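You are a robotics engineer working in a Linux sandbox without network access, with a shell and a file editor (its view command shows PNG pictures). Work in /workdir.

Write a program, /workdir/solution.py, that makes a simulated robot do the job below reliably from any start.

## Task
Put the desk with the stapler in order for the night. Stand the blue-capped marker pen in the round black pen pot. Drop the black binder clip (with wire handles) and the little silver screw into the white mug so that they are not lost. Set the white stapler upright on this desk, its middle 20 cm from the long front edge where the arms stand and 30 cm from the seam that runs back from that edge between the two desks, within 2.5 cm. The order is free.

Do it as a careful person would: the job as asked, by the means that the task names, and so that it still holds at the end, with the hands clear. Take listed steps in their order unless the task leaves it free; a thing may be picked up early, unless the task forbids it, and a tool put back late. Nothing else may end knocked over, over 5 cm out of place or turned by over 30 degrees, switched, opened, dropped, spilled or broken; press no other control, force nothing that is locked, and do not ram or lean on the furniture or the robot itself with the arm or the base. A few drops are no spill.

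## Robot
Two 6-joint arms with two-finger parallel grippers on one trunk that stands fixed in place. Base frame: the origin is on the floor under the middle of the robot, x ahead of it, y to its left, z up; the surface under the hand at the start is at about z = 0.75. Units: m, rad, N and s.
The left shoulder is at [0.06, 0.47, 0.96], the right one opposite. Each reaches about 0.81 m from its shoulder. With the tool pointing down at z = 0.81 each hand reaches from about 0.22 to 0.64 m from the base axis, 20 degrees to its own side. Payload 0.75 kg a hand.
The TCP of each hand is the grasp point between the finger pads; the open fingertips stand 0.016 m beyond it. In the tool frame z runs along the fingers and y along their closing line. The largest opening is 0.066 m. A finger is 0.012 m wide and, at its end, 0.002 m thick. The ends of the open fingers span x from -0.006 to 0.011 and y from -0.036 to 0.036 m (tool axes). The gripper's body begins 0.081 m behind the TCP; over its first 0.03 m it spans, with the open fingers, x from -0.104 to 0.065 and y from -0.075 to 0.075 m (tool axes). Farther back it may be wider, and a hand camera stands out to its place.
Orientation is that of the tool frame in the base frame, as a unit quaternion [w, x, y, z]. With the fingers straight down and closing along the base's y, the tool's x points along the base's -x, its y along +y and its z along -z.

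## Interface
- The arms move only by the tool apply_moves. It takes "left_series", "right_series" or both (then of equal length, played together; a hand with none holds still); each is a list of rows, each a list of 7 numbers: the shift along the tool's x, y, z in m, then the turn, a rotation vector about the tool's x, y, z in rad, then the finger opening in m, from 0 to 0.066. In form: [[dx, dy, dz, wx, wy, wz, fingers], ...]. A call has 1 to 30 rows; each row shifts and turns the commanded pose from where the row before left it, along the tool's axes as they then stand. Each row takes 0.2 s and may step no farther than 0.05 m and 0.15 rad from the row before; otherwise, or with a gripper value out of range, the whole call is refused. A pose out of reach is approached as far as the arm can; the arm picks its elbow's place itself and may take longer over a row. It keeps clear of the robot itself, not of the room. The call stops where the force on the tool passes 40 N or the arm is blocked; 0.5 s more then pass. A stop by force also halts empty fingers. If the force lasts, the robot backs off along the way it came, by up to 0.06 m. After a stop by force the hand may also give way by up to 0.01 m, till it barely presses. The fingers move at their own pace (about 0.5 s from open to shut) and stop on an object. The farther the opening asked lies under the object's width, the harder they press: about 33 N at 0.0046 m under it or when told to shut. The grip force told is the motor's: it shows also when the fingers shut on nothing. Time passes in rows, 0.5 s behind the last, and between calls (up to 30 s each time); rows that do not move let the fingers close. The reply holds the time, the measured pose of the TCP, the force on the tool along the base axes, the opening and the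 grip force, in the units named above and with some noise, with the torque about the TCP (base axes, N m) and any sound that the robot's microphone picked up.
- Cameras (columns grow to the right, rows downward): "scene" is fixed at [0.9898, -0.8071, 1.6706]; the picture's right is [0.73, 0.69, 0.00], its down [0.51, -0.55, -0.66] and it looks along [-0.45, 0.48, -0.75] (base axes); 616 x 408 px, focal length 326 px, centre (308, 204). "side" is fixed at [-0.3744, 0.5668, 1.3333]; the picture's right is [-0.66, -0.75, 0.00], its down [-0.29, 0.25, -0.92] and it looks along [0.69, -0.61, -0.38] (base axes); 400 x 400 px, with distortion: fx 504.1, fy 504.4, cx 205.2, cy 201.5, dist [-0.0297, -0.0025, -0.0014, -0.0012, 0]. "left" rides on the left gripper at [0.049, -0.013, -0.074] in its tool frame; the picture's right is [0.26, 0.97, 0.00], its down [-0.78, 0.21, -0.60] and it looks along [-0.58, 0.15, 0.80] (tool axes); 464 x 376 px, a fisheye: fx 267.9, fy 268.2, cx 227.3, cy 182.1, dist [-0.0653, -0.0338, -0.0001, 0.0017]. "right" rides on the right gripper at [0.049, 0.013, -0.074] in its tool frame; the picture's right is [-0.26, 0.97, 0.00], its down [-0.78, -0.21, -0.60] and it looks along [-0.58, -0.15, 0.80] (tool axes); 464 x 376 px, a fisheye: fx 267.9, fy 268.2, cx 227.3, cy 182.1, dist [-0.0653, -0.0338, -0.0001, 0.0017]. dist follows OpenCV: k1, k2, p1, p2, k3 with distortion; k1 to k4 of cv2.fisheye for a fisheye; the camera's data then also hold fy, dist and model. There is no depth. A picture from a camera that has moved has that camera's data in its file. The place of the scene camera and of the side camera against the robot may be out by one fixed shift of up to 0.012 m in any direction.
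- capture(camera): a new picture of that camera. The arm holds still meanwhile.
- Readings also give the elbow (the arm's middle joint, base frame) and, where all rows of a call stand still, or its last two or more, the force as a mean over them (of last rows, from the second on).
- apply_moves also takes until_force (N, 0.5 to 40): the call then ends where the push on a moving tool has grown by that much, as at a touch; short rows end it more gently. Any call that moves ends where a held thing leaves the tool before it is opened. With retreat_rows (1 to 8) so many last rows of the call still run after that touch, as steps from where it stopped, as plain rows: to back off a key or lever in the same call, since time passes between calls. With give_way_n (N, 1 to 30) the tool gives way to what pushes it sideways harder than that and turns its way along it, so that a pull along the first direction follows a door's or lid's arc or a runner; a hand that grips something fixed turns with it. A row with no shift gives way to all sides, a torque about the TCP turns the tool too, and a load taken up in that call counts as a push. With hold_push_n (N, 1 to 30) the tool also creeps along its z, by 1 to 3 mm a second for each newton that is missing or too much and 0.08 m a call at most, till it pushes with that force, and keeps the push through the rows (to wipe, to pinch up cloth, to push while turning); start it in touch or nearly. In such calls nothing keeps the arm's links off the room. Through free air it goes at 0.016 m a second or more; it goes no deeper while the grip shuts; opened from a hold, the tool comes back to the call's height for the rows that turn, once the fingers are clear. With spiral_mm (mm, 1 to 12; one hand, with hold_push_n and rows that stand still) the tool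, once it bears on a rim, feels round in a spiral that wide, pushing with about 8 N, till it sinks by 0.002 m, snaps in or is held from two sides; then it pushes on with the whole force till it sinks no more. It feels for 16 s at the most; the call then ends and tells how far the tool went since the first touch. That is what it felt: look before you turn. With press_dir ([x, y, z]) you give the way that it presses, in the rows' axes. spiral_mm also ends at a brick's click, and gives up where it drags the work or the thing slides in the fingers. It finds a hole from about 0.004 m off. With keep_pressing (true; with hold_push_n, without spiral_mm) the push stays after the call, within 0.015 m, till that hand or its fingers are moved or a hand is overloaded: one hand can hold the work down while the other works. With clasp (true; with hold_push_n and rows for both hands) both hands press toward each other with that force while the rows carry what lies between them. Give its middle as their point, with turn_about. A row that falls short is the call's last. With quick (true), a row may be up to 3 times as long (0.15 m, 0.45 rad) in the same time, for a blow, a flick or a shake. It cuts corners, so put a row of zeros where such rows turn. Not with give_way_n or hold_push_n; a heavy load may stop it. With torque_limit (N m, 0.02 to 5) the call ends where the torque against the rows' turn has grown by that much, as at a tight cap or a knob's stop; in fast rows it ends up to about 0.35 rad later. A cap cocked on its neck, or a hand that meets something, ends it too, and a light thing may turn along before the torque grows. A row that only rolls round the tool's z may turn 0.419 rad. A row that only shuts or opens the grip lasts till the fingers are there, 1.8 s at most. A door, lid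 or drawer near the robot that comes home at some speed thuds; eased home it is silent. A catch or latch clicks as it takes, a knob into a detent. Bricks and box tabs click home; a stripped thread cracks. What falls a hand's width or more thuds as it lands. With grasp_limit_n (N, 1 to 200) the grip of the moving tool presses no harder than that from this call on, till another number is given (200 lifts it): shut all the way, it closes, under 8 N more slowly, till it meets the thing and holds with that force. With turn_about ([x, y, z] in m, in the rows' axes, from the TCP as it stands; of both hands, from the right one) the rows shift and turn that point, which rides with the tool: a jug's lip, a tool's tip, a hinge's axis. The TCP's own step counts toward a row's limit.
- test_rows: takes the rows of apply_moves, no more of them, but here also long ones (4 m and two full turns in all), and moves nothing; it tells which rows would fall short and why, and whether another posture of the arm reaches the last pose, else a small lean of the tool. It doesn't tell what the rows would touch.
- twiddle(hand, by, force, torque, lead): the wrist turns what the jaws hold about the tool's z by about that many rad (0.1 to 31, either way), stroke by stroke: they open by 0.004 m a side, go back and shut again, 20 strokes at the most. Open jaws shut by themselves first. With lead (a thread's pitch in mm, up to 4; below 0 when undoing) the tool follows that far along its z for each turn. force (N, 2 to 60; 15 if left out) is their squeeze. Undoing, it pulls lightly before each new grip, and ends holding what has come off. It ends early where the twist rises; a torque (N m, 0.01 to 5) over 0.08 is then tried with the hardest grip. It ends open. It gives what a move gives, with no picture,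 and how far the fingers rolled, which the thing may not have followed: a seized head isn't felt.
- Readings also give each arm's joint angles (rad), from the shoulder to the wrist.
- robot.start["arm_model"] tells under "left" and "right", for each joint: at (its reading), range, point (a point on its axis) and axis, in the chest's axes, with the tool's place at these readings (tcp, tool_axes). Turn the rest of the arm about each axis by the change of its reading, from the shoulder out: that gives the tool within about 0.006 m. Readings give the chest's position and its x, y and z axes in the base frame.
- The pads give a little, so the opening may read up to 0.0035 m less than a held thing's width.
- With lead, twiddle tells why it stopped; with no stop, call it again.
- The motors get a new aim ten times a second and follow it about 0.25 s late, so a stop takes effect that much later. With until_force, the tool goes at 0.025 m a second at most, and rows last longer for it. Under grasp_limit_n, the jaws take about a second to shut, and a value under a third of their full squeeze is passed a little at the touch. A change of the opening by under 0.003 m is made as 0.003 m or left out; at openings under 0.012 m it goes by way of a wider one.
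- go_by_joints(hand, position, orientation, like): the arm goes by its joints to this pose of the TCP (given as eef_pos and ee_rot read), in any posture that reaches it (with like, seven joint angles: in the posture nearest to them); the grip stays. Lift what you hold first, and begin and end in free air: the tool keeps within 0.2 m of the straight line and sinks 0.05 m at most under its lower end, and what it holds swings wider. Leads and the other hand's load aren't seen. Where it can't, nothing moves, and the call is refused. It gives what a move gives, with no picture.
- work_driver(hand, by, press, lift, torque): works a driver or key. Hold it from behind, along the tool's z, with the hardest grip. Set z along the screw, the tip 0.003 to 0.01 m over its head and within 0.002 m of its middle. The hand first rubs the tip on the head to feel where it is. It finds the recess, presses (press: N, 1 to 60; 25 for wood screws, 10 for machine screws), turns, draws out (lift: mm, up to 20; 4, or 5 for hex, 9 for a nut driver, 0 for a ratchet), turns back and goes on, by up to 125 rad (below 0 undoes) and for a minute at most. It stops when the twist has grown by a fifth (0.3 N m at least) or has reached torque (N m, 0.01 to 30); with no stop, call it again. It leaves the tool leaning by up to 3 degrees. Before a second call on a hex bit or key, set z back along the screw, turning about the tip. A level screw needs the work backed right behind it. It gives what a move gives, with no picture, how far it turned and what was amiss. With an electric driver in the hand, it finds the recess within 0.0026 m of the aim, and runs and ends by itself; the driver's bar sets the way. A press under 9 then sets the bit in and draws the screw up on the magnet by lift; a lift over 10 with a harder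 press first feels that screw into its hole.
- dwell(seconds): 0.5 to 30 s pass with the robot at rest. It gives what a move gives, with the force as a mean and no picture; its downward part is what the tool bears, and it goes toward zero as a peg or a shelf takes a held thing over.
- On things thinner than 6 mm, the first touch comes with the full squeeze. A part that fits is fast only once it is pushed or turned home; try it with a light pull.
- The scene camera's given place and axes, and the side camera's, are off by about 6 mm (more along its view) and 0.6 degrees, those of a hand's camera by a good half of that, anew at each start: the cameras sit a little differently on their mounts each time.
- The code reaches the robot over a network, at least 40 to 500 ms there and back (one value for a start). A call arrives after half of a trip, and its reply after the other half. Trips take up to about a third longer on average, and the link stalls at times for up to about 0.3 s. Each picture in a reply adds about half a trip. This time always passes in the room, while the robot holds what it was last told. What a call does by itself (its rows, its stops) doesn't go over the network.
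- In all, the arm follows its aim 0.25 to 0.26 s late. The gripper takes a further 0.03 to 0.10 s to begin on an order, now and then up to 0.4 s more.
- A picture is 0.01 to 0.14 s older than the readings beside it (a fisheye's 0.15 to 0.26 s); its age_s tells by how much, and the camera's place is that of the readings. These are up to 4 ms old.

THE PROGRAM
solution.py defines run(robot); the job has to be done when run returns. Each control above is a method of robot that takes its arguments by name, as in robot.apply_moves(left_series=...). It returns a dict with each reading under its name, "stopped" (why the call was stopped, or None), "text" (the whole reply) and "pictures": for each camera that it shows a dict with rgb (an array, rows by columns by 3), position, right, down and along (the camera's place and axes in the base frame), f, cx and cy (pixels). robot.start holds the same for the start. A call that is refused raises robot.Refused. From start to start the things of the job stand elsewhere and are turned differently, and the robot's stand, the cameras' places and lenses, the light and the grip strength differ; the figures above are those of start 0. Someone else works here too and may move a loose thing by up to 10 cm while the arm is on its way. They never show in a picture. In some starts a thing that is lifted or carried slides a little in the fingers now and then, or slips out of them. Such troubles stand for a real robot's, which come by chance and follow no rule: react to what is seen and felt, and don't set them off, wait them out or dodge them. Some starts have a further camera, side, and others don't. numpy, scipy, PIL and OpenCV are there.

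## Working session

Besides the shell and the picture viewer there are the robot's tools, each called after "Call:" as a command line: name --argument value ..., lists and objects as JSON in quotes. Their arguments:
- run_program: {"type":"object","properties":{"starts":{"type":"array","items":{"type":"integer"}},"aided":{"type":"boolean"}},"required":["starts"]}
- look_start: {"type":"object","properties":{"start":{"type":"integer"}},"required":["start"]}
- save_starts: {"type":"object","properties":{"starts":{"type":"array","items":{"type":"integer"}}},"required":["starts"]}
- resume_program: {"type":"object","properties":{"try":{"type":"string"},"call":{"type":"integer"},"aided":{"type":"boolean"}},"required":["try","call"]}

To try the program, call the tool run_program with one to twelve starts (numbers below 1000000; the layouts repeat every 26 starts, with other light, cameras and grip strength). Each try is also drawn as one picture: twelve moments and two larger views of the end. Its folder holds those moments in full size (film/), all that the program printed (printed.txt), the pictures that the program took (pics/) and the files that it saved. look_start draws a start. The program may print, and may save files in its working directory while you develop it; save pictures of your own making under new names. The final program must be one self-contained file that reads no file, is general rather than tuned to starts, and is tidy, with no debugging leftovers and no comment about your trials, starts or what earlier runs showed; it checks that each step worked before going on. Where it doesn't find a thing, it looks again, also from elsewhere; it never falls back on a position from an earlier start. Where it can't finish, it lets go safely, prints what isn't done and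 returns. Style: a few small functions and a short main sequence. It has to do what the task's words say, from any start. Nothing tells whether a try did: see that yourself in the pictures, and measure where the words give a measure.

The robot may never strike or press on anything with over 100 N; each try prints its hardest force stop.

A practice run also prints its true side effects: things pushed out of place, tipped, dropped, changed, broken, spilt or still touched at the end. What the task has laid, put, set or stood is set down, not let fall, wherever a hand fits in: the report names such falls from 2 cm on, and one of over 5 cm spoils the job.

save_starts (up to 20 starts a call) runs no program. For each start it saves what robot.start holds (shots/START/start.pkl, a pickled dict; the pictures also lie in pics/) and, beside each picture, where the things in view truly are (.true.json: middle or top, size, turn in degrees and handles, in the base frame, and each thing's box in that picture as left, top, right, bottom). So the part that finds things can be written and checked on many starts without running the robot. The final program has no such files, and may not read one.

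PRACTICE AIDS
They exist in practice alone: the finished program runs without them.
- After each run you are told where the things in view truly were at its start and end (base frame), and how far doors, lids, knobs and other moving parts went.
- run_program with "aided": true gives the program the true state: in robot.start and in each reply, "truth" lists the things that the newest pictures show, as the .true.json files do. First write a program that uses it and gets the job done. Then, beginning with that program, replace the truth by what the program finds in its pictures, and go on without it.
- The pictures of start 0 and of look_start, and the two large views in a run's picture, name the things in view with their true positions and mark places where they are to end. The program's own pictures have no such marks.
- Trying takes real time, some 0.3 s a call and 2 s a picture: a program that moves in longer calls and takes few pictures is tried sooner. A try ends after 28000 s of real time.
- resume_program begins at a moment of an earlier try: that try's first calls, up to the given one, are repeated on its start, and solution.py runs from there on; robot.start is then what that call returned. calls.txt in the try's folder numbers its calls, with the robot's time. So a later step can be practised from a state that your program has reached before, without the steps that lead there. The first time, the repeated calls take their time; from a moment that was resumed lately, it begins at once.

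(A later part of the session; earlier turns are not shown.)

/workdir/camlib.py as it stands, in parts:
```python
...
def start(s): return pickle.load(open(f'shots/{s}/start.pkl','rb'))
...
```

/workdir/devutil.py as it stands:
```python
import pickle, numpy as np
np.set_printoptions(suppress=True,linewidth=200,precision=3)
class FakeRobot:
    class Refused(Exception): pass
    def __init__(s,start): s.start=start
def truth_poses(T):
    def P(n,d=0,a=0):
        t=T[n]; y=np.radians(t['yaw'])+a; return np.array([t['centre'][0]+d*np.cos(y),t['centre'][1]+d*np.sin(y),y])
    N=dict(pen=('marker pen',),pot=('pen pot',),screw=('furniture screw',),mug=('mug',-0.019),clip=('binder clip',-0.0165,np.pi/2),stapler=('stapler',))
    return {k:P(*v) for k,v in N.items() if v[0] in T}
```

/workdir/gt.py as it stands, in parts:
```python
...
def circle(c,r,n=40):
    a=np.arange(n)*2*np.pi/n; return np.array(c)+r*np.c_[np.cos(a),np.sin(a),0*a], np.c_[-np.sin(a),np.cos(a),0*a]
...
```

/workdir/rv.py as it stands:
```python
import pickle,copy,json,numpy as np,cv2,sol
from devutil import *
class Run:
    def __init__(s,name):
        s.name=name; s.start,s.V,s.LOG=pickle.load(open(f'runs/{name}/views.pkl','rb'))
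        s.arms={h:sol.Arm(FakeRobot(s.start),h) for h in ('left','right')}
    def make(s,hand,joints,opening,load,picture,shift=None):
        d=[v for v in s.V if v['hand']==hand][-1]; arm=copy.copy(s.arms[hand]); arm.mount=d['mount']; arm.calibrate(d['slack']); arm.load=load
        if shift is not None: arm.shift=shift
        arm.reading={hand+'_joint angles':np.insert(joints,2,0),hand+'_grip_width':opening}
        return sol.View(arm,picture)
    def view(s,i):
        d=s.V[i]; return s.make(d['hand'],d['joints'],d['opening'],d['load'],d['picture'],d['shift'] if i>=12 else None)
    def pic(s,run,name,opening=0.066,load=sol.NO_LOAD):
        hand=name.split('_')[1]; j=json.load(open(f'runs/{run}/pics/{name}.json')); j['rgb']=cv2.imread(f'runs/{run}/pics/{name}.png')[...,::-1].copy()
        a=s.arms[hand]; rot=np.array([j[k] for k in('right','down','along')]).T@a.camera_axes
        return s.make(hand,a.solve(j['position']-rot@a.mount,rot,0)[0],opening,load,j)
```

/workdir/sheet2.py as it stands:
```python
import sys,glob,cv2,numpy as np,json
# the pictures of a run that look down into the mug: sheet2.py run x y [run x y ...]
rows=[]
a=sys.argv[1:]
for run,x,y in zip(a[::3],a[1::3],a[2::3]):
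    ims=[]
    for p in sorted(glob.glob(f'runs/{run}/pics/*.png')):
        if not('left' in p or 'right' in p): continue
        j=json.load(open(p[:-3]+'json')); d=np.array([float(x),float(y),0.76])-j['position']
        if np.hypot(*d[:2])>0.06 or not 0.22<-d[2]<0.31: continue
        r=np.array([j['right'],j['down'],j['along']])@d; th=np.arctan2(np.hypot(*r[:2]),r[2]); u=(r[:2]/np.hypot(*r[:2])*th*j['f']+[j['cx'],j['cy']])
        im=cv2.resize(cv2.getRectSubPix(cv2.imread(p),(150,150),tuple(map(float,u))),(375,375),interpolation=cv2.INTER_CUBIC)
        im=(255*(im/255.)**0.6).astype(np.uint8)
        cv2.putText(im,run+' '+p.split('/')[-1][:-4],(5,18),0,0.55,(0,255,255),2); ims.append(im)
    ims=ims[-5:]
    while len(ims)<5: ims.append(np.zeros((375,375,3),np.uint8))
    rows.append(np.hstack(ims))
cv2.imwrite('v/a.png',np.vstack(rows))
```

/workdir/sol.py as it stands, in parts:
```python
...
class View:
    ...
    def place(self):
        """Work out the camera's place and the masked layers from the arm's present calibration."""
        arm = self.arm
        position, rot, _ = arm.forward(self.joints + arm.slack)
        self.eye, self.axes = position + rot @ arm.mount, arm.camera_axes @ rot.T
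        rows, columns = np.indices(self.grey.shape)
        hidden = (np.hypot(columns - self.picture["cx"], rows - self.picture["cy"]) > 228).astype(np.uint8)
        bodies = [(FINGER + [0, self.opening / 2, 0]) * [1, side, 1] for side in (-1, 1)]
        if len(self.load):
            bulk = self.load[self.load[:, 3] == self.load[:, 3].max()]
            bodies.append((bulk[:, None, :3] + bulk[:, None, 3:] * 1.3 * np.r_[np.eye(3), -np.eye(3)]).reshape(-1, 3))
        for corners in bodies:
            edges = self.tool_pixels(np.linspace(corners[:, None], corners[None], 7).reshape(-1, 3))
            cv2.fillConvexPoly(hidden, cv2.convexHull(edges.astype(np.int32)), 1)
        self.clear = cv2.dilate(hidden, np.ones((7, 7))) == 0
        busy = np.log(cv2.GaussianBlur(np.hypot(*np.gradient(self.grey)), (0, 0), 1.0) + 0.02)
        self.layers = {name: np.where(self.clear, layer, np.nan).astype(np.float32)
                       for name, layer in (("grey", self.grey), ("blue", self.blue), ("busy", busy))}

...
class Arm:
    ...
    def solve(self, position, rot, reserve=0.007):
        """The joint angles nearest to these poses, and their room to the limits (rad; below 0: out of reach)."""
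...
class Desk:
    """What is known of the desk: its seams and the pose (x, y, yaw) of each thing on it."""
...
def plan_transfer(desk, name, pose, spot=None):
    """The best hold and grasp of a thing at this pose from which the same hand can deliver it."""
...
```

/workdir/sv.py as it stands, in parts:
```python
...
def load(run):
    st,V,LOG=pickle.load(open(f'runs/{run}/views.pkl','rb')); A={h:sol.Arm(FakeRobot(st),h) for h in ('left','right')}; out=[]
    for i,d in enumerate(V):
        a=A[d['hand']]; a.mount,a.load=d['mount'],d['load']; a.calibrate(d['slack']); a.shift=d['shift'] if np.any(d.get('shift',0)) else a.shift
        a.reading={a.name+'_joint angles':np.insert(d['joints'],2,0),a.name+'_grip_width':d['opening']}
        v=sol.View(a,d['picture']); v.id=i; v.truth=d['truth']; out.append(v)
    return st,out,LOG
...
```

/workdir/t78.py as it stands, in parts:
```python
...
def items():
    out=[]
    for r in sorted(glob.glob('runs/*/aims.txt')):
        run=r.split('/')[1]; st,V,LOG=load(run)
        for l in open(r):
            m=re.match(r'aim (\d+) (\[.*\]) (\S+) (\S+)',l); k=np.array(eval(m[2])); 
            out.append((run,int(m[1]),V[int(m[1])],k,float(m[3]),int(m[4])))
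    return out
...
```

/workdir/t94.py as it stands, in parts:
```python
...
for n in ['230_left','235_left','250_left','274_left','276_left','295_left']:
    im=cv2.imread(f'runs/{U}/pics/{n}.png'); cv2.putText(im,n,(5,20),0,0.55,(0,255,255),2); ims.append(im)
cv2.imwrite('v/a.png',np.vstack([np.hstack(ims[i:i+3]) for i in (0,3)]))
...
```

Call:
run_program --starts '[401,402,403,404,405,413,414]'

```text
start 401: the program ran to its end; ended at 586 s after 409 calls; force stops 0; side effects: none; picture: runs/069_start401/film.png
truly, at the start (base frame, m): marker pen middle [0.261, -0.133, 0.759], turned -44.0 degrees; pen pot middle [0.644, -0.059, 0.799], turned 114.0 degrees; furniture screw middle [0.241, 0.392, 0.756], turned -69.0 degrees; mug middle [0.509, 0.261, 0.797], turned 63.0 degrees; binder clip middle [0.462, 0.062, 0.758], turned -119.0 degrees; stapler middle [0.624, 0.157, 0.763], turned -81.0 degrees; front right desk top [0.44, -0.15, 0.75], turned -90.0 degrees; stapler arm middle [0.624, 0.156, 0.792], turned to 0.0 degrees (shut 0.0, open 7.0); ball head thumb screw middle [0.696, 0.189, 0.768], turned to 0.0 degrees (shut 0.0, open 180.0); camera ball head middle [0.694, 0.161, 0.767], turned -90.0 degrees
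truly, at the end (base frame, m): marker pen middle [0.65, -0.057, 0.822], turned 61.0 degrees; pen pot middle [0.644, -0.059, 0.799], turned 114.0 degrees; furniture screw middle [0.5, 0.261, 0.761], turned 125.0 degrees; mug middle [0.508, 0.262, 0.797], turned 63.0 degrees; binder clip middle [0.493, 0.232, 0.782], turned 2.0 degrees; stapler middle [0.347, 0.152, 0.763], turned 179.0 degrees; front right desk top [0.44, -0.15, 0.75], turned -90.0 degrees
truly, parts that move: stapler arm turns from 0 (shut) to 7 (open) degrees: 0 at the start, 0 to 0 on the way, 0 at the end; ball head thumb screw turns from 0 (shut) to 180 (open) degrees: 0 at the start, 0 to 0 on the way, 0 at the end; staple magazine turns from 0 (shut) to 6 (open) degrees: -0 at the start, -0 to -0 on the way, -0 at the end; phone stand cradle turns from 0 (shut) to 50 (open) degrees: 0 at the start, 0 to 0 on the way, 0 at the end; ball head camera plate turns from 0 (shut) to 120 (open) degrees: -0 at the start, -0 to -0 on the way, 0 at the end; clamp jaw slides from 0 (shut) to 32 (open) mm: -0 at the start, -0 to -0 on the way, -0 at the end
the fingers came down on something

start 402: the program ran to its end; ended at 438 s after 328 calls; force stops 0; side effects: none; picture: runs/069_start402/film.png
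truly, at the start (base frame, m): marker pen middle [0.227, 0.06, 0.759], turned -107.0 degrees; pen pot middle [0.482, -0.15, 0.799], turned -21.0 degrees; furniture screw middle [0.425, 0.183, 0.756], turned -53.0 degrees; mug middle [0.523, 0.402, 0.797], turned 120.0 degrees; binder clip middle [0.453, 0.098, 0.758], turned -71.0 degrees; stapler middle [0.624, 0.073, 0.763], turned -81.0 degrees; front right desk top [0.44, -0.15, 0.75], turned -90.0 degrees; stapler arm middle [0.624, 0.072, 0.792], turned to 0.0 degrees (shut 0.0, open 7.0); staple magazine middle [0.623, 0.075, 0.771], turned to -0.0 degrees (shut 0.0, open 6.0); phone stand cradle middle [0.708, 0.062, 0.787], turned to 0.0 degrees (shut 0.0, open 50.0)
truly, at the end (base frame, m): marker pen middle [0.486, -0.156, 0.822], turned 38.0 degrees; pen pot middle [0.482, -0.15, 0.799], turned -21.0 degrees; mug middle [0.523, 0.403, 0.797], turned 120.0 degrees; binder clip middle [0.531, 0.374, 0.782], turned -52.0 degrees; stapler middle [0.348, 0.15, 0.763], turned -166.0 degrees; front right desk top [0.44, -0.15, 0.75], turned -90.0 degrees
truly, parts that move: stapler arm turns from 0 (shut) to 7 (open) degrees: 0 at the start, 0 to 0 on the way, 0 at the end; staple magazine turns from 0 (shut) to 6 (open) degrees: -0 at the start, -0 to -0 on the way, -0 at the end; phone stand cradle turns from 0 (shut) to 50 (open) degrees: 0 at the start, 0 to 0 on the way, 0 at the end; ball head thumb screw turns from 0 (shut) to 180 (open) degrees: 0 at the start, 0 to 0 on the way, 0 at the end; ball head camera plate turns from 0 (shut) to 120 (open) degrees: -0 at the start, -0 to -0 on the way, -0 at the end; clamp jaw slides from 0 (shut) to 32 (open) mm: -0 at the start, -0 to -0 on the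 way, -0 at the end

start 403: the program ran to its end; ended at 616 s after 395 calls; force stops 0; side effects: none; picture: runs/069_start403/film.png
truly, at the start (base frame, m): marker pen middle [0.274, -0.118, 0.759], turned -137.0 degrees; pen pot middle [0.443, -0.15, 0.799], turned 102.0 degrees; furniture screw middle [0.386, 0.254, 0.756], turned 153.0 degrees; mug middle [0.638, 0.274, 0.797], turned -33.0 degrees; binder clip middle [0.487, -0.058, 0.758], turned 92.0 degrees; stapler middle [0.675, 0.124, 0.763], turned -81.0 degrees; front right desk top [0.49, -0.2, 0.75], turned -90.0 degrees
truly, at the end (base frame, m): marker pen middle [0.444, -0.146, 0.821], turned -48.0 degrees; pen pot middle [0.443, -0.15, 0.799], turned 102.0 degrees; furniture screw middle [0.626, 0.27, 0.761], turned 47.0 degrees; mug middle [0.638, 0.275, 0.797], turned -32.0 degrees; binder clip middle [0.627, 0.282, 0.766], turned -109.0 degrees; stapler middle [0.4, 0.101, 0.763], turned -135.0 degrees; front right desk top [0.49, -0.2, 0.75], turned -90.0 degrees
truly, parts that move: stapler arm turns from 0 (shut) to 7 (open) degrees: 0 at the start, 0 to 1.4 on the way, 0 at the end; staple magazine turns from 0 (shut) to 6 (open) degrees: -0 at the start, -0 to -0 on the way, -0 at the end; ball head thumb screw turns from 0 (shut) to 180 (open) degrees: 0 at the start, 0 to 0 on the way, 0 at the end; ball head camera plate turns from 0 (shut) to 120 (open) degrees: -0 at the start, -0 to -0 on the way, 0 at the end; clamp jaw slides from 0 (shut) to 32 (open) mm: -0 at the start, -0 to -0 on the way, -0 at the end; phone stand cradle turns from 0 (shut) to 50 (open) degrees: 0 at the start, 0 to 0 on the way, 0 at the end

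start 404: the program ran to its end; ended at 614 s after 394 calls; force stops 0; side effects: none; picture: runs/069_start404/film.png
truly, at the start (base frame, m): marker pen middle [0.288, -0.04, 0.759], turned 149.0 degrees; pen pot middle [0.637, -0.041, 0.799], turned 166.0 degrees; furniture screw middle [0.337, 0.093, 0.756], turned -28.0 degrees; mug middle [0.547, 0.254, 0.797], turned -7.0 degrees; binder clip middle [0.59, 0.154, 0.758], turned -125.0 degrees; stapler middle [0.666, 0.103, 0.763], turned -81.0 degrees; front right desk top [0.49, -0.2, 0.75], turned -90.0 degrees; stapler arm middle [0.666, 0.102, 0.792], turned to 0.0 degrees (shut 0.0, open 7.0); staple magazine middle [0.665, 0.105, 0.771], turned to -0.0 degrees (shut 0.0, open 6.0)
truly, at the end (base frame, m): marker pen middle [0.639, -0.035, 0.822], turned 120.0 degrees; pen pot middle [0.637, -0.041, 0.799], turned 166.0 degrees; furniture screw middle [0.542, 0.272, 0.762], turned 68.0 degrees; mug middle [0.547, 0.254, 0.797], turned -7.0 degrees; binder clip middle [0.517, 0.268, 0.782], turned -96.0 degrees; stapler middle [0.402, 0.099, 0.763], turned -135.0 degrees; front right desk top [0.49, -0.2, 0.75], turned -90.0 degrees
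truly, parts that move: stapler arm turns from 0 (shut) to 7 (open) degrees: 0 at the start, 0 to 0 on the way, 0 at the end; staple magazine turns from 0 (shut) to 6 (open) degrees: -0 at the start, -0 to -0 on the way, -0 at the end; ball head thumb screw turns from 0 (shut) to 180 (open) degrees: 0 at the start, 0 to 0 on the way, 0 at the end; ball head camera plate turns from 0 (shut) to 120 (open) degrees: -0 at the start, -0 to -0 on the way, -0 at the end; clamp jaw slides from 0 (shut) to 32 (open) mm: -0 at the start, -0 to -0 on the way, -0 at the end; phone stand cradle turns from 0 (shut) to 50 (open) degrees: 0 at the start, 0 to 0 on the way, 0 at the end
the clip is not where it was

start 405: the program ran to its end; ended at 450 s after 341 calls; force stops 0; side effects: none; picture: runs/069_start405/film.png
truly, at the start (base frame, m): marker pen middle [0.397, 0.076, 0.759], turned 100.0 degrees; pen pot middle [0.542, -0.146, 0.799], turned -150.0 degrees; furniture screw middle [0.383, 0.254, 0.756], turned -111.0 degrees; mug middle [0.362, 0.387, 0.797], turned -137.0 degrees; binder clip middle [0.524, 0.201, 0.758], turned -78.0 degrees; stapler middle [0.621, 0.129, 0.763], turned -81.0 degrees; front right desk top [0.44, -0.1, 0.75], turned -90.0 degrees; stapler arm middle [0.621, 0.128, 0.792], turned to 0.0 degrees (shut 0.0, open 7.0)
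truly, at the end (base frame, m): marker pen middle [0.543, -0.144, 0.822], turned -32.0 degrees; pen pot middle [0.542, -0.146, 0.799], turned -150.0 degrees; furniture screw middle [0.436, 0.401, 0.763], turned -93.0 degrees; mug middle [0.419, 0.389, 0.797], turned -139.0 degrees; binder clip middle [0.414, 0.397, 0.782], turned -55.0 degrees; stapler middle [0.349, 0.198, 0.763], turned -152.0 degrees; front right desk top [0.44, -0.1, 0.75], turned -90.0 degrees; stapler arm middle [0.348, 0.197, 0.792], turned to 0.0 degrees (shut 0.0, open 7.0)
truly, parts that move: stapler arm turns from 0 (shut) to 7 (open) degrees: 0 at the start, 0 to 0 on the way, 0 at the end; staple magazine turns from 0 (shut) to 6 (open) degrees: -0 at the start, -0 to -0 on the way, -0 at the end; ball head thumb screw turns from 0 (shut) to 180 (open) degrees: 0 at the start, 0 to 0 on the way, 0 at the end; phone stand cradle turns from 0 (shut) to 50 (open) degrees: 0 at the start, 0 to 0 on the way, 0 at the end; ball head camera plate turns from 0 (shut) to 120 (open) degrees: -0 at the start, -0 to -0 on the way, -0 at the end; clamp jaw slides from 0 (shut) to 32 (open) mm: -0 at the start, -0 to -0 on the way, -0 at the end

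start 413: the program ran to its end; ended at 545 s after 398 calls; force stops 0; side effects: none; picture: runs/069_start413/film.png
truly, at the start (base frame, m): marker pen middle [0.295, -0.064, 0.759], turned -112.0 degrees; pen pot middle [0.612, -0.08, 0.799], turned -127.0 degrees; furniture screw middle [0.246, 0.349, 0.756], turned 173.0 degrees; mug middle [0.496, 0.189, 0.797], turned -62.0 degrees; binder clip middle [0.373, 0.036, 0.758], turned 103.0 degrees; stapler middle [0.625, 0.281, 0.763], turned -81.0 degrees; front right desk top [0.44, -0.1, 0.75], turned -90.0 degrees; stapler arm middle [0.625, 0.28, 0.792], turned to 0.0 degrees (shut 0.0, open 7.0)
truly, at the end (base frame, m): marker pen middle [0.616, -0.082, 0.822], turned 40.0 degrees; pen pot middle [0.612, -0.08, 0.799], turned -127.0 degrees; furniture screw middle [0.503, 0.183, 0.762], turned 65.0 degrees; mug middle [0.496, 0.189, 0.797], turned -62.0 degrees; binder clip middle [0.489, 0.199, 0.76], turned -60.0 degrees; stapler middle [0.355, 0.198, 0.763], turned -90.0 degrees; front right desk top [0.44, -0.1, 0.75], turned -90.0 degrees; stapler arm middle [0.355, 0.196, 0.792], turned to 0.0 degrees (shut 0.0, open 7.0)
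truly, parts that move: stapler arm turns from 0 (shut) to 7 (open) degrees: 0 at the start, 0 to 0 on the way, 0 at the end; staple magazine turns from 0 (shut) to 6 (open) degrees: -0 at the start, -0 to -0 on the way, -0 at the end; ball head thumb screw turns from 0 (shut) to 180 (open) degrees: 0 at the start, 0 to 0 on the way, 0 at the end; phone stand cradle turns from 0 (shut) to 50 (open) degrees: 0 at the start, 0 to 0 on the way, 0 at the end; ball head camera plate turns from 0 (shut) to 120 (open) degrees: -0 at the start, -0 to -0 on the way, -0 at the end; clamp jaw slides from 0 (shut) to 32 (open) mm: -0 at the start, -0 to -0 on the way, -0 at the end
the right arm was stopped: stopped (right hand): the held thing left the tool; the commanded pose is now the measured one

start 414: the program ran to its end; ended at 516 s after 320 calls; force stops 0; side effects: none; picture: runs/069_start414/film.png
truly, at the start (base frame, m): marker pen middle [0.325, -0.079, 0.759], turned -125.0 degrees; pen pot middle [0.448, -0.148, 0.799], turned -59.0 degrees; furniture screw middle [0.369, 0.374, 0.756], turned 87.0 degrees; mug middle [0.491, 0.209, 0.797], turned -169.0 degrees; binder clip middle [0.365, 0.093, 0.758], turned 15.0 degrees; stapler middle [0.619, 0.13, 0.763], turned -81.0 degrees; front right desk top [0.44, -0.15, 0.75], turned -90.0 degrees; stapler arm middle [0.619, 0.129, 0.792], turned to 0.0 degrees (shut 0.0, open 7.0); staple magazine middle [0.618, 0.132, 0.771], turned to -0.0 degrees (shut 0.0, open 6.0)
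truly, at the end (base frame, m): marker pen middle [0.451, -0.147, 0.822], turned 31.0 degrees; pen pot middle [0.448, -0.148, 0.799], turned -59.0 degrees; mug middle [0.491, 0.209, 0.797], turned -169.0 degrees; binder clip middle [0.512, 0.215, 0.765], turned -84.0 degrees; stapler middle [0.35, 0.151, 0.763], turned 119.0 degrees; front right desk top [0.44, -0.15, 0.75], turned -90.0 degrees
truly, parts that move: stapler arm turns from 0 (shut) to 7 (open) degrees: 0 at the start, 0 to 0 on the way, 0 at the end; staple magazine turns from 0 (shut) to 6 (open) degrees: -0 at the start, -0 to -0 on the way, -0 at the end; ball head thumb screw turns from 0 (shut) to 180 (open) degrees: 0 at the start, 0 to 0 on the way, 0 at the end; phone stand cradle turns from 0 (shut) to 50 (open) degrees: 0 at the start, 0 to 0 on the way, 0 at the end; ball head camera plate turns from 0 (shut) to 120 (open) degrees: -0 at the start, -0 to -0 on the way, -0 at the end; clamp jaw slides from 0 (shut) to 32 (open) mm: -0 at the start, -0 to -0 on the way, -0 at the end
```

```bash
cd /workdir && python sheet2.py 068_start395 0.564 0.390 068_start397 0.359 0.375 068_start400 0.470 0.235 069_start402 0.532 0.387 069_start414 0.510 0.213 && python -c "
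import cv2; im=cv2.imread('v/a.png'); cv2.imwrite('v/a.png',cv2.resize(im,None,fx=0.62,fy=0.62,interpolation=cv2.INTER_AREA))"; ls runs/068_start396/pics | grep png | tr '\n' ' ' | sed 's/.png//g'
```

```text
000_left 000_right 000_scene 000_side 004_left 006_left 009_left 011_left 013_left 016_left 021_right 023_right 025_right 028_right 030_right 032_right 038_left 044_left 048_right 055_right 074_right 097_right 139_right 145_right 149_left 153_left 159_left 175_left 201_left 203_left 205_left 207_left 209_left 211_left 214_left 218_right 220_right 222_right 224_right 226_right 229_right 237_left 245_left 247_left 250_left 252_left 254_left 256_left 258_left 262_right 264_right 266_right 269_right 271_right 273_right 278_left 280_left 282_left 284_left 286_left 288_left 292_right 294_right 297_right 299_right 301_right 303_right 308_left 310_left 312_left 314_left 316_left 318_left 322_right 324_right 326_right 329_right 331_right 333_right 340_left 344_left 357_left 377_left 393_left 398_left 400_left 403_left 405_left 409_left 421_left 464_left 467_left 470_left 473_left 475_left 477_left 479_left 481_left 483_left 485_left 489_right 491_right 493_right 495_right 497_right 500_right 504_left 507_left 509_left 511_left 513_left 515_left 519_right 521_right 523_right 525_right 527_right 529_right 534_left 536_left 538_left 540_left 542_left 544_left 548_right 550_right 552_right 554_right 556_right 558_right 565_left 568_left 572_left 
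```

View /workdir/v/a.png

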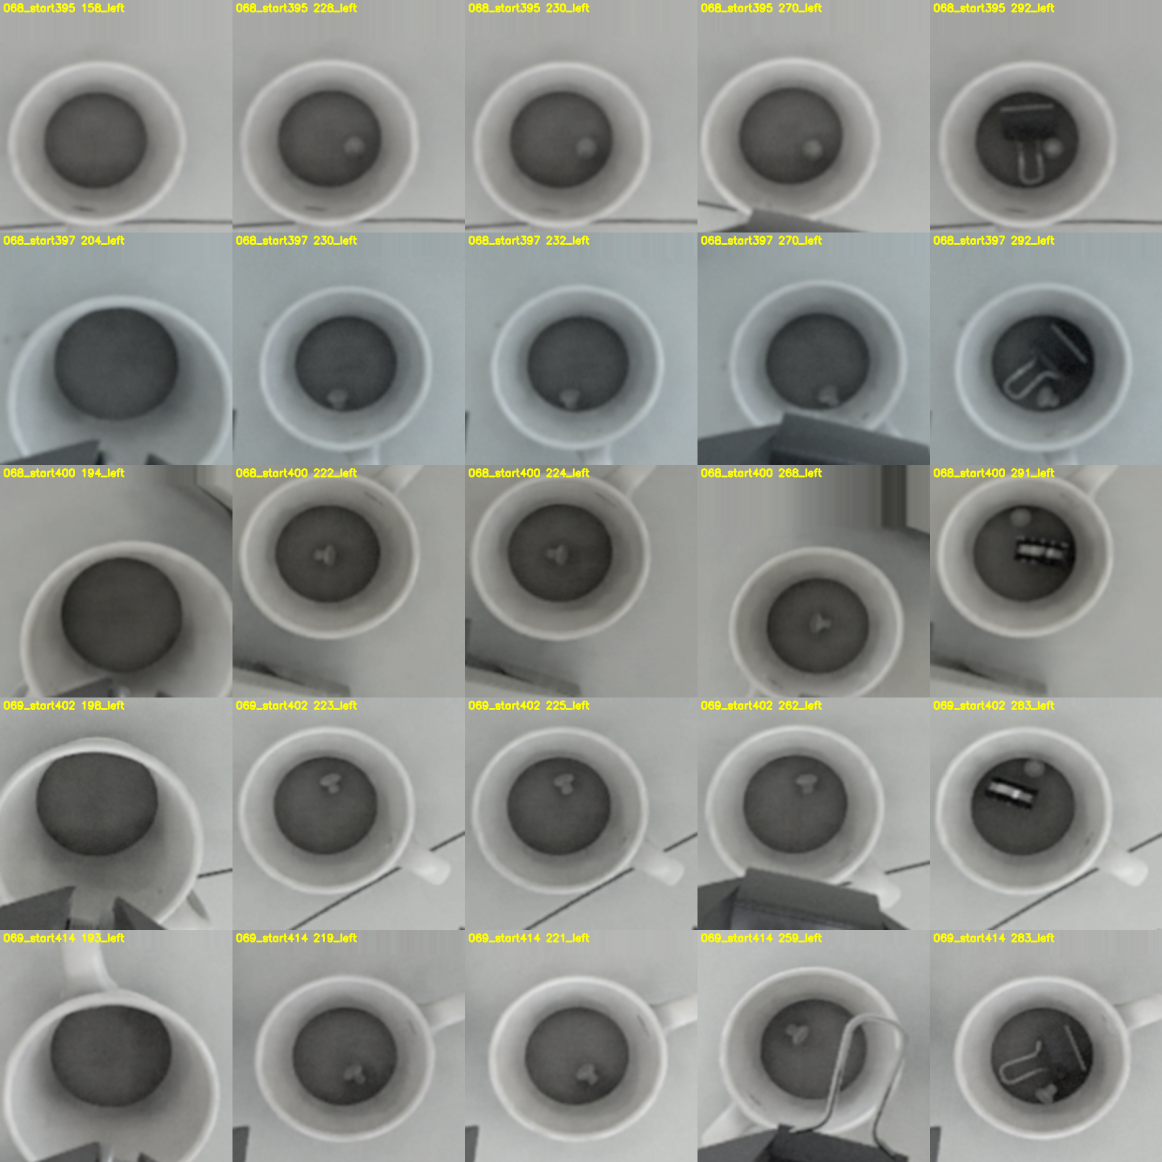

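```bash
cd /workdir && cp sol_v20.py final_25of26.py && cat > t95.py <<'E'
from rv import *
from sol import *
U='068_start396'; ims=[]
for n in ['159_left','175_left','203_left','211_left','237_left','254_left']:
    im=cv2.imread(f'runs/{U}/pics/{n}.png'); j=json.load(open(f'runs/{U}/pics/{n}.json'))
    r=np.array([j['right'],j['down'],j['along']])@(np.array([.174,.368,.754])-j['position']); th=np.arctan2(np.hypot(*r[:2]),r[2]); th*=np.polyval([*j['dist'][::-1],1],th*th)
    u=(r[:2]/np.hypot(*r[:2])*th*j['f']+[j['cx'],j['cy']]); cv2.circle(im,tuple(u.astype(int).tolist()),22,(0,0,255),1)
    cv2.putText(im,n,(5,20),0,0.55,(0,255,255),2); ims.append(im)
cv2.imwrite('v/a.png',np.vstack([np.hstack(ims[i:i+3]) for i in (0,3)]))
st=pickle.load(open('shots/6/start.pkl','rb')); d=Desk(FakeRobot(st)); d.back,d.seam=.714,.45
d.at={k:np.array(v) for k,v in dict(pot=[.446,-.231,0],mug=[.451,.311,2.08],stapler=[.572,.135,4.87],clip=[.395,.094,.17]).items()}
for x in (0.196,0.19,0.185,0.18,0.174,0.165):
    d.at['screw']=np.array([x,.368,0]); p=plan_transfer(d,'screw',d.at['screw'])
    print(x,p.cost,p.grasp and (p.hold.arm.name,p.grasp.rot[:,2],p.grasp.rot[:,1],p.hold.arm.solve(p.grasp.stops[0],p.grasp.rot)[0]))
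print(d.arms[0].limits)
E
python t95.py
```

```text
0.196 3.0058841058444576 ('left', array([-0.643,  0.   , -0.766]), array([0., 1., 0.]), array([0.357, 0.478, 2.321, 0.266, 1.024, 0.138]))
0.19 6.431363624010805 ('left', array([-0.743,  0.116, -0.659]), array([-0.   , -0.985, -0.174]), array([ 0.424,  0.545,  2.251,  0.217,  1.187, -2.811]))
0.185 15.14376304460849 ('left', array([-0.643,  0.   , -0.766]), array([0., 1., 0.]), array([0.371, 0.465, 2.36 , 0.281, 0.999, 0.135]))
0.18 15.717786304453798 ('left', array([-0.643,  0.   , -0.766]), array([0., 1., 0.]), array([0.378, 0.459, 2.377, 0.288, 0.987, 0.133]))
0.174 20.303305368835716 ('left', array([-0.643,  0.   , -0.766]), array([0., 1., 0.]), array([0.386, 0.453, 2.397, 0.297, 0.973, 0.131]))
0.165 25.673766562781786 ('left', array([-0.829,  0.097, -0.551]), array([-0.   , -0.985, -0.174]), array([ 0.421,  0.616,  2.261,  0.268,  1.242, -2.849]))
[[-3.054 -1.815  0.035 -3.054  0.15  -3.054]
 [ 3.054  1.222  3.107  3.054  2.199  3.054]]
```

View /workdir/v/a.png

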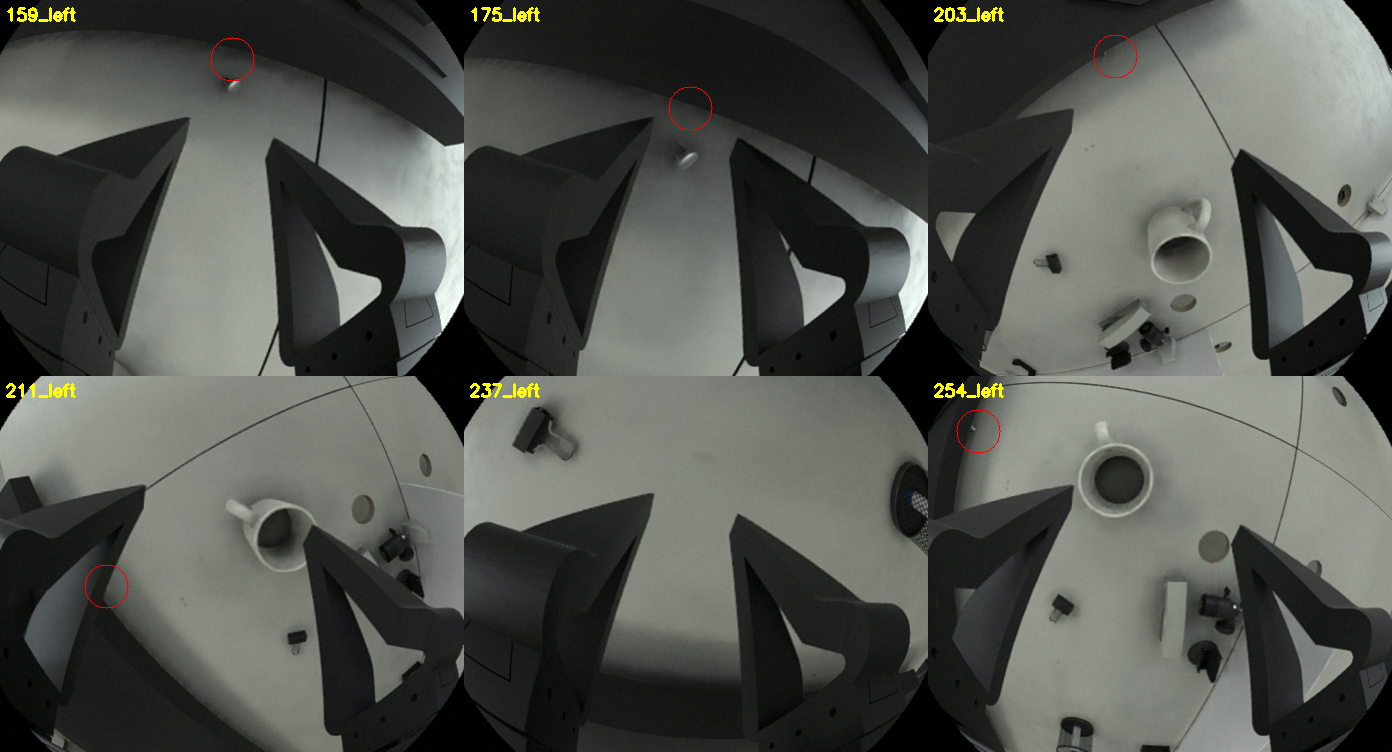

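Call:
run_program --starts '[422,448,474,500,526,552]'

```text
start 422: the program ran to its end; ended at 708 s after 460 calls; force stops 0; side effects: none; picture: runs/070_start422/film.png
truly, at the start (base frame, m): marker pen middle [0.276, -0.1, 0.759], turned -10.0 degrees; pen pot middle [0.446, -0.231, 0.799], turned -78.0 degrees; furniture screw middle [0.196, 0.377, 0.756], turned -132.0 degrees; mug middle [0.442, 0.328, 0.797], turned 119.0 degrees; binder clip middle [0.395, 0.094, 0.758], turned 155.0 degrees; stapler middle [0.572, 0.135, 0.763], turned -81.0 degrees; front right desk top [0.39, -0.15, 0.75], turned -90.0 degrees; stapler arm middle [0.572, 0.134, 0.792], turned to 0.0 degrees (shut 0.0, open 7.0); staple magazine middle [0.571, 0.137, 0.771], turned to -0.0 degrees (shut 0.0, open 6.0); phone stand cradle middle [0.658, 0.062, 0.787], turned to 0.0 degrees (shut 0.0, open 50.0); phone stand middle [0.654, 0.059, 0.76], turned -81.0 degrees; camera ball head middle [0.644, 0.161, 0.767], turned -90.0 degrees; ball head camera plate middle [0.667, 0.142, 0.767], turned to -0.0 degrees (shut 0.0, open 120.0)
truly, at the end (base frame, m): marker pen middle [0.448, -0.233, 0.822], turned -79.0 degrees; pen pot middle [0.446, -0.231, 0.799], turned -78.0 degrees; mug middle [0.505, 0.348, 0.797], turned 120.0 degrees; binder clip middle [0.511, 0.333, 0.765], turned 141.0 degrees; stapler middle [0.297, 0.151, 0.763], turned -179.0 degrees; front right desk top [0.39, -0.15, 0.75], turned -90.0 degrees
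truly, parts that move: stapler arm turns from 0 (shut) to 7 (open) degrees: 0 at the start, 0 to 0 on the way, 0 at the end; staple magazine turns from 0 (shut) to 6 (open) degrees: -0 at the start, -0 to -0 on the way, -0 at the end; phone stand cradle turns from 0 (shut) to 50 (open) degrees: 0 at the start, 0 to 0 on the way, 0 at the end; ball head camera plate turns from 0 (shut) to 120 (open) degrees: -0 at the start, -0 to -0 on the way, 0 at the end; ball head thumb screw turns from 0 (shut) to 180 (open) degrees: 0 at the start, 0 to 0 on the way, 0 at the end; clamp jaw slides from 0 (shut) to 32 (open) mm: -0 at the start, -0 to -0 on the way, -0 at the end
the right arm was stopped: stopped (right hand): the held thing left the tool; the commanded pose is now the measured one
the screw is not in the fingers (opening 0.000 m)

start 448: the program ran to its end; ended at 511 s after 434 calls; force stops 0; side effects: none; picture: runs/070_start448/film.png
truly, at the start (base frame, m): marker pen middle [0.276, -0.1, 0.759], turned -10.0 degrees; pen pot middle [0.446, -0.231, 0.799], turned -78.0 degrees; furniture screw middle [0.196, 0.377, 0.756], turned -132.0 degrees; mug middle [0.442, 0.328, 0.797], turned 119.0 degrees; binder clip middle [0.395, 0.094, 0.758], turned 155.0 degrees; stapler middle [0.572, 0.135, 0.763], turned -81.0 degrees; front right desk top [0.39, -0.15, 0.75], turned -90.0 degrees; stapler arm middle [0.572, 0.134, 0.792], turned to 0.0 degrees (shut 0.0, open 7.0); staple magazine middle [0.571, 0.137, 0.771], turned to -0.0 degrees (shut 0.0, open 6.0); phone stand cradle middle [0.658, 0.062, 0.787], turned to 0.0 degrees (shut 0.0, open 50.0); phone stand middle [0.654, 0.059, 0.76], turned -81.0 degrees; camera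 ball head middle [0.644, 0.161, 0.767], turned -90.0 degrees; ball head camera plate middle [0.667, 0.142, 0.767], turned to -0.0 degrees (shut 0.0, open 120.0)
truly, at the end (base frame, m): marker pen middle [0.445, -0.231, 0.822], turned -90.0 degrees; pen pot middle [0.446, -0.231, 0.799], turned -78.0 degrees; furniture screw middle [0.466, 0.331, 0.761], turned 5.0 degrees; mug middle [0.442, 0.329, 0.797], turned 119.0 degrees; binder clip middle [0.444, 0.313, 0.782], turned 173.0 degrees; stapler middle [0.307, 0.153, 0.763], turned -165.0 degrees; front right desk top [0.39, -0.15, 0.75], turned -90.0 degrees
truly, parts that move: stapler arm turns from 0 (shut) to 7 (open) degrees: 0 at the start, 0 to 0 on the way, 0 at the end; staple magazine turns from 0 (shut) to 6 (open) degrees: -0 at the start, -0 to -0 on the way, -0 at the end; phone stand cradle turns from 0 (shut) to 50 (open) degrees: 0 at the start, 0 to 0 on the way, 0 at the end; ball head camera plate turns from 0 (shut) to 120 (open) degrees: -0 at the start, -0 to -0 on the way, 0 at the end; ball head thumb screw turns from 0 (shut) to 180 (open) degrees: 0 at the start, 0 to 0 on the way, 0 at the end; clamp jaw slides from 0 (shut) to 32 (open) mm: -0 at the start, -0 to -0 on the way, -0 at the end

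start 474: the program ran to its end; ended at 392 s after 337 calls; force stops 0; side effects: none; picture: runs/070_start474/film.png
truly, at the start (base frame, m): marker pen middle [0.276, -0.1, 0.759], turned -10.0 degrees; pen pot middle [0.446, -0.231, 0.799], turned -78.0 degrees; furniture screw middle [0.196, 0.377, 0.756], turned -132.0 degrees; mug middle [0.442, 0.328, 0.797], turned 119.0 degrees; binder clip middle [0.395, 0.094, 0.758], turned 155.0 degrees; stapler middle [0.572, 0.135, 0.763], turned -81.0 degrees; front right desk top [0.39, -0.15, 0.75], turned -90.0 degrees; stapler arm middle [0.572, 0.134, 0.792], turned to 0.0 degrees (shut 0.0, open 7.0); staple magazine middle [0.571, 0.137, 0.771], turned to -0.0 degrees (shut 0.0, open 6.0); phone stand cradle middle [0.658, 0.062, 0.787], turned to 0.0 degrees (shut 0.0, open 50.0)
truly, at the end (base frame, m): marker pen middle [0.447, -0.233, 0.822], turned -46.0 degrees; pen pot middle [0.446, -0.231, 0.799], turned -78.0 degrees; furniture screw middle [0.47, 0.306, 0.761], turned 72.0 degrees; mug middle [0.442, 0.328, 0.797], turned 119.0 degrees; binder clip middle [0.451, 0.306, 0.765], turned 174.0 degrees; stapler middle [0.305, 0.153, 0.763], turned -150.0 degrees; front right desk top [0.39, -0.15, 0.75], turned -90.0 degrees
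truly, parts that move: stapler arm turns from 0 (shut) to 7 (open) degrees: 0 at the start, 0 to 0 on the way, 0 at the end; staple magazine turns from 0 (shut) to 6 (open) degrees: -0 at the start, -0 to -0 on the way, -0 at the end; phone stand cradle turns from 0 (shut) to 50 (open) degrees: 0 at the start, 0 to 0 on the way, 0 at the end; ball head thumb screw turns from 0 (shut) to 180 (open) degrees: 0 at the start, 0 to 0 on the way, 0 at the end; ball head camera plate turns from 0 (shut) to 120 (open) degrees: -0 at the start, -0 to -0 on the way, -0 at the end; clamp jaw slides from 0 (shut) to 32 (open) mm: -0 at the start, -0 to -0 on the way, -0 at the end

start 500: the program ran to its end; ended at 536 s after 383 calls; force stops 0; side effects: none; picture: runs/070_start500/film.png
truly, at the start (base frame, m): marker pen middle [0.276, -0.1, 0.759], turned -9.0 degrees; pen pot middle [0.446, -0.231, 0.799], turned -78.0 degrees; furniture screw middle [0.196, 0.377, 0.756], turned -132.0 degrees; mug middle [0.442, 0.329, 0.797], turned 119.0 degrees; binder clip middle [0.395, 0.094, 0.758], turned 155.0 degrees; stapler middle [0.572, 0.135, 0.763], turned -81.0 degrees; front right desk top [0.39, -0.15, 0.75], turned -90.0 degrees; stapler arm middle [0.572, 0.134, 0.792], turned to 0.0 degrees (shut 0.0, open 7.0); phone stand cradle middle [0.658, 0.062, 0.787], turned to 0.0 degrees (shut 0.0, open 50.0); phone stand middle [0.654, 0.059, 0.76], turned -81.0 degrees
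truly, at the end (base frame, m): marker pen middle [0.486, -0.183, 0.822], turned -92.0 degrees; pen pot middle [0.482, -0.182, 0.799], turned -77.0 degrees; furniture screw middle [0.477, 0.313, 0.762], turned -118.0 degrees; mug middle [0.444, 0.327, 0.797], turned 119.0 degrees; binder clip middle [0.46, 0.311, 0.759], turned 24.0 degrees; stapler middle [0.299, 0.152, 0.763], turned -150.0 degrees; front right desk top [0.39, -0.15, 0.75], turned -90.0 degrees
truly, parts that move: stapler arm turns from 0 (shut) to 7 (open) degrees: 0 at the start, 0 to 0 on the way, 0 at the end; phone stand cradle turns from 0 (shut) to 50 (open) degrees: 0 at the start, 0 to 0 on the way, 0 at the end; ball head thumb screw turns from 0 (shut) to 180 (open) degrees: 0 at the start, 0 to 0 on the way, 0 at the end; ball head camera plate turns from 0 (shut) to 120 (open) degrees: -0 at the start, -0 to -0 on the way, 0 at the end; clamp jaw slides from 0 (shut) to 32 (open) mm: -0 at the start, -0 to -0 on the way, -0 at the end; staple magazine turns from 0 (shut) to 6 (open) degrees: -0 at the start, -0 to -0 on the way, -0 at the end
something is in the way above the screw

start 526: the program ran to its end; ended at 504 s after 324 calls; force stops 0; side effects: none; picture: runs/070_start526/film.png
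truly, at the start (base frame, m): marker pen middle [0.276, -0.1, 0.759], turned -9.0 degrees; pen pot middle [0.446, -0.231, 0.799], turned -78.0 degrees; furniture screw middle [0.196, 0.377, 0.756], turned -132.0 degrees; mug middle [0.442, 0.329, 0.797], turned 119.0 degrees; binder clip middle [0.395, 0.094, 0.758], turned 155.0 degrees; stapler middle [0.572, 0.135, 0.763], turned -81.0 degrees; front right desk top [0.39, -0.15, 0.75], turned -90.0 degrees; stapler arm middle [0.572, 0.134, 0.792], turned to 0.0 degrees (shut 0.0, open 7.0); camera ball head middle [0.643, 0.161, 0.767], turned -90.0 degrees
truly, at the end (base frame, m): marker pen middle [0.447, -0.228, 0.822], turned 4.0 degrees; pen pot middle [0.446, -0.231, 0.799], turned -77.0 degrees; mug middle [0.442, 0.329, 0.797], turned 120.0 degrees; binder clip middle [0.449, 0.322, 0.782], turned 169.0 degrees; stapler middle [0.299, 0.148, 0.763], turned -150.0 degrees; front right desk top [0.39, -0.15, 0.75], turned -90.0 degrees
truly, parts that move: stapler arm turns from 0 (shut) to 7 (open) degrees: 0 at the start, 0 to 0 on the way, 0 at the end; ball head thumb screw turns from 0 (shut) to 180 (open) degrees: 0 at the start, 0 to 0 on the way, 0 at the end; ball head camera plate turns from 0 (shut) to 120 (open) degrees: -0 at the start, -0 to -0 on the way, 0 at the end; phone stand cradle turns from 0 (shut) to 50 (open) degrees: 0 at the start, 0 to 0 on the way, 0 at the end; clamp jaw slides from 0 (shut) to 32 (open) mm: -0 at the start, -0 to -0 on the way, -0 at the end; staple magazine turns from 0 (shut) to 6 (open) degrees: -0 at the start, -0 to -0 on the way, -0 at the end

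start 552: the program ran to its end; ended at 379 s after 335 calls; force stops 0; side effects: none; picture: runs/070_start552/film.png
truly, at the start (base frame, m): marker pen middle [0.276, -0.1, 0.759], turned -9.0 degrees; pen pot middle [0.446, -0.231, 0.799], turned -78.0 degrees; furniture screw middle [0.196, 0.377, 0.756], turned -132.0 degrees; mug middle [0.442, 0.329, 0.797], turned 119.0 degrees; binder clip middle [0.395, 0.094, 0.758], turned 155.0 degrees; stapler middle [0.572, 0.135, 0.763], turned -81.0 degrees; front right desk top [0.39, -0.15, 0.75], turned -90.0 degrees; stapler arm middle [0.572, 0.134, 0.792], turned to 0.0 degrees (shut 0.0, open 7.0); phone stand cradle middle [0.658, 0.062, 0.787], turned to 0.0 degrees (shut 0.0, open 50.0); phone stand middle [0.654, 0.059, 0.76], turned -81.0 degrees; camera ball head middle [0.643, 0.161, 0.767], turned -90.0 degrees; ball head camera plate middle [0.667, 0.142, 0.767], turned to -0.0 degrees (shut 0.0, open 120.0)
truly, at the end (base frame, m): marker pen middle [0.444, -0.229, 0.821], turned -56.0 degrees; pen pot middle [0.446, -0.231, 0.799], turned -78.0 degrees; furniture screw middle [0.476, 0.325, 0.763], turned 94.0 degrees; mug middle [0.442, 0.329, 0.797], turned 119.0 degrees; binder clip middle [0.452, 0.319, 0.773], turned -124.0 degrees; stapler middle [0.311, 0.155, 0.763], turned -151.0 degrees; front right desk top [0.39, -0.15, 0.75], turned -90.0 degrees
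truly, parts that move: stapler arm turns from 0 (shut) to 7 (open) degrees: 0 at the start, 0 to 0 on the way, 0 at the end; phone stand cradle turns from 0 (shut) to 50 (open) degrees: 0 at the start, 0 to 0 on the way, 0 at the end; ball head camera plate turns from 0 (shut) to 120 (open) degrees: -0 at the start, -0 to -0 on the way, 0 at the end; ball head thumb screw turns from 0 (shut) to 180 (open) degrees: 0 at the start, 0 to 0 on the way, 0 at the end; clamp jaw slides from 0 (shut) to 32 (open) mm: -0 at the start, -0 to -0 on the way, -0 at the end; staple magazine turns from 0 (shut) to 6 (open) degrees: -0 at the start, -0 to -0 on the way, -0 at the end
```

```bash
cd /workdir && cmp sol_v20.py solution.py && echo same && python sheet2.py 070_start422 0.514 0.332 070_start526 0.451 0.313; ls -la v/a.png; ls; ls tries 2>/dev/null | tail -12
```

```text
same
-rw-r--r-- 1 agent agent 1330083 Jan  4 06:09 v/a.png
__pycache__
after.txt
again.py
before.txt
cal.pkl
camlib.py
close_stapler.pkl
data.py
dev.py
devutil.py
drop.py
ds.py
e1.py
e10.py
e11.py
e12.py
e13.py
e14.py
e15.py
e16.py
e17.py
e18.py
e19.py
e2.py
e20.py
e21.py
e22.py
e3.py
e4.py
e5.py
e6.py
e7.py
e8.py
e9.py
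ed.py
exp_err.py
final_10of10.py
final_25of26.py
fitmodel.py
gt.py
gt2.py
handle.pkl
k2.py
kin.py
lean.py
m344.py
mont.py
only_stapler.py
part1.py
part2.py
pics
probe_down.py
probe_grip.py
runs
rv.py
screwP.pkl
screwP2.pkl
seq.py
sheet.py
sheet2.py
shots
show_truth.py
sol.py
sol_v1.py
sol_v10.py
sol_v11.py
sol_v12.py
sol_v13.py
sol_v14.py
sol_v15.py
sol_v16.py
sol_v17.py
sol_v18.py
sol_v19.py
sol_v2.py
sol_v20.py
sol_v3.py
sol_v4.py
sol_v5.py
sol_v6.py
sol_v7.py
sol_v8.py
sol_v9.py
solution.py
squeeze.py
start0
stops.py
stub.py
stub_resume.py
sv.py
t1.py
t10.py
t11.py
t12.py
t13.py
t14.py
t15.py
t16.py
t17.py
t18.py
t19.py
t2.py
t20.py
t21.py
t22.py
t23.py
t24.py
t25.py
t26.py
t27.py
t28.py
t29.py
t3.py
t30.py
t31.py
t32.py
t33.py
t34.py
t35.py
t36.py
t37.py
t38.py
t39.py
t4.py
t40.py
t41.py
t42.py
t43.py
t44.py
t45.py
t46.py
t47.py
t48.py
t49.py
t5.py
t50.py
t51.py
t52.py
t53.py
t54.py
t55.py
t56.py
t57.py
t58.py
t59.py
t6.py
t60.py
t61.py
t62.py
t63.py
t64.py
t65.py
t66.py
t67.py
t68.py
t69.py
t7.py
t70.py
t71.py
t72.py
t73.py
t74.py
t75.py
t76.py
t77.py
t78.py
t79.py
t8.py
t80.py
t81.py
t82.py
t83.py
t84.py
t85.out
t85.pkl
t85.py
t86.py
t87.py
t88.out
t88.py
t89.py
t9.py
t90.py
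t91.py
t92.py
t93.py
t94.py
t95.py
tr.sh
v
vis.py
```

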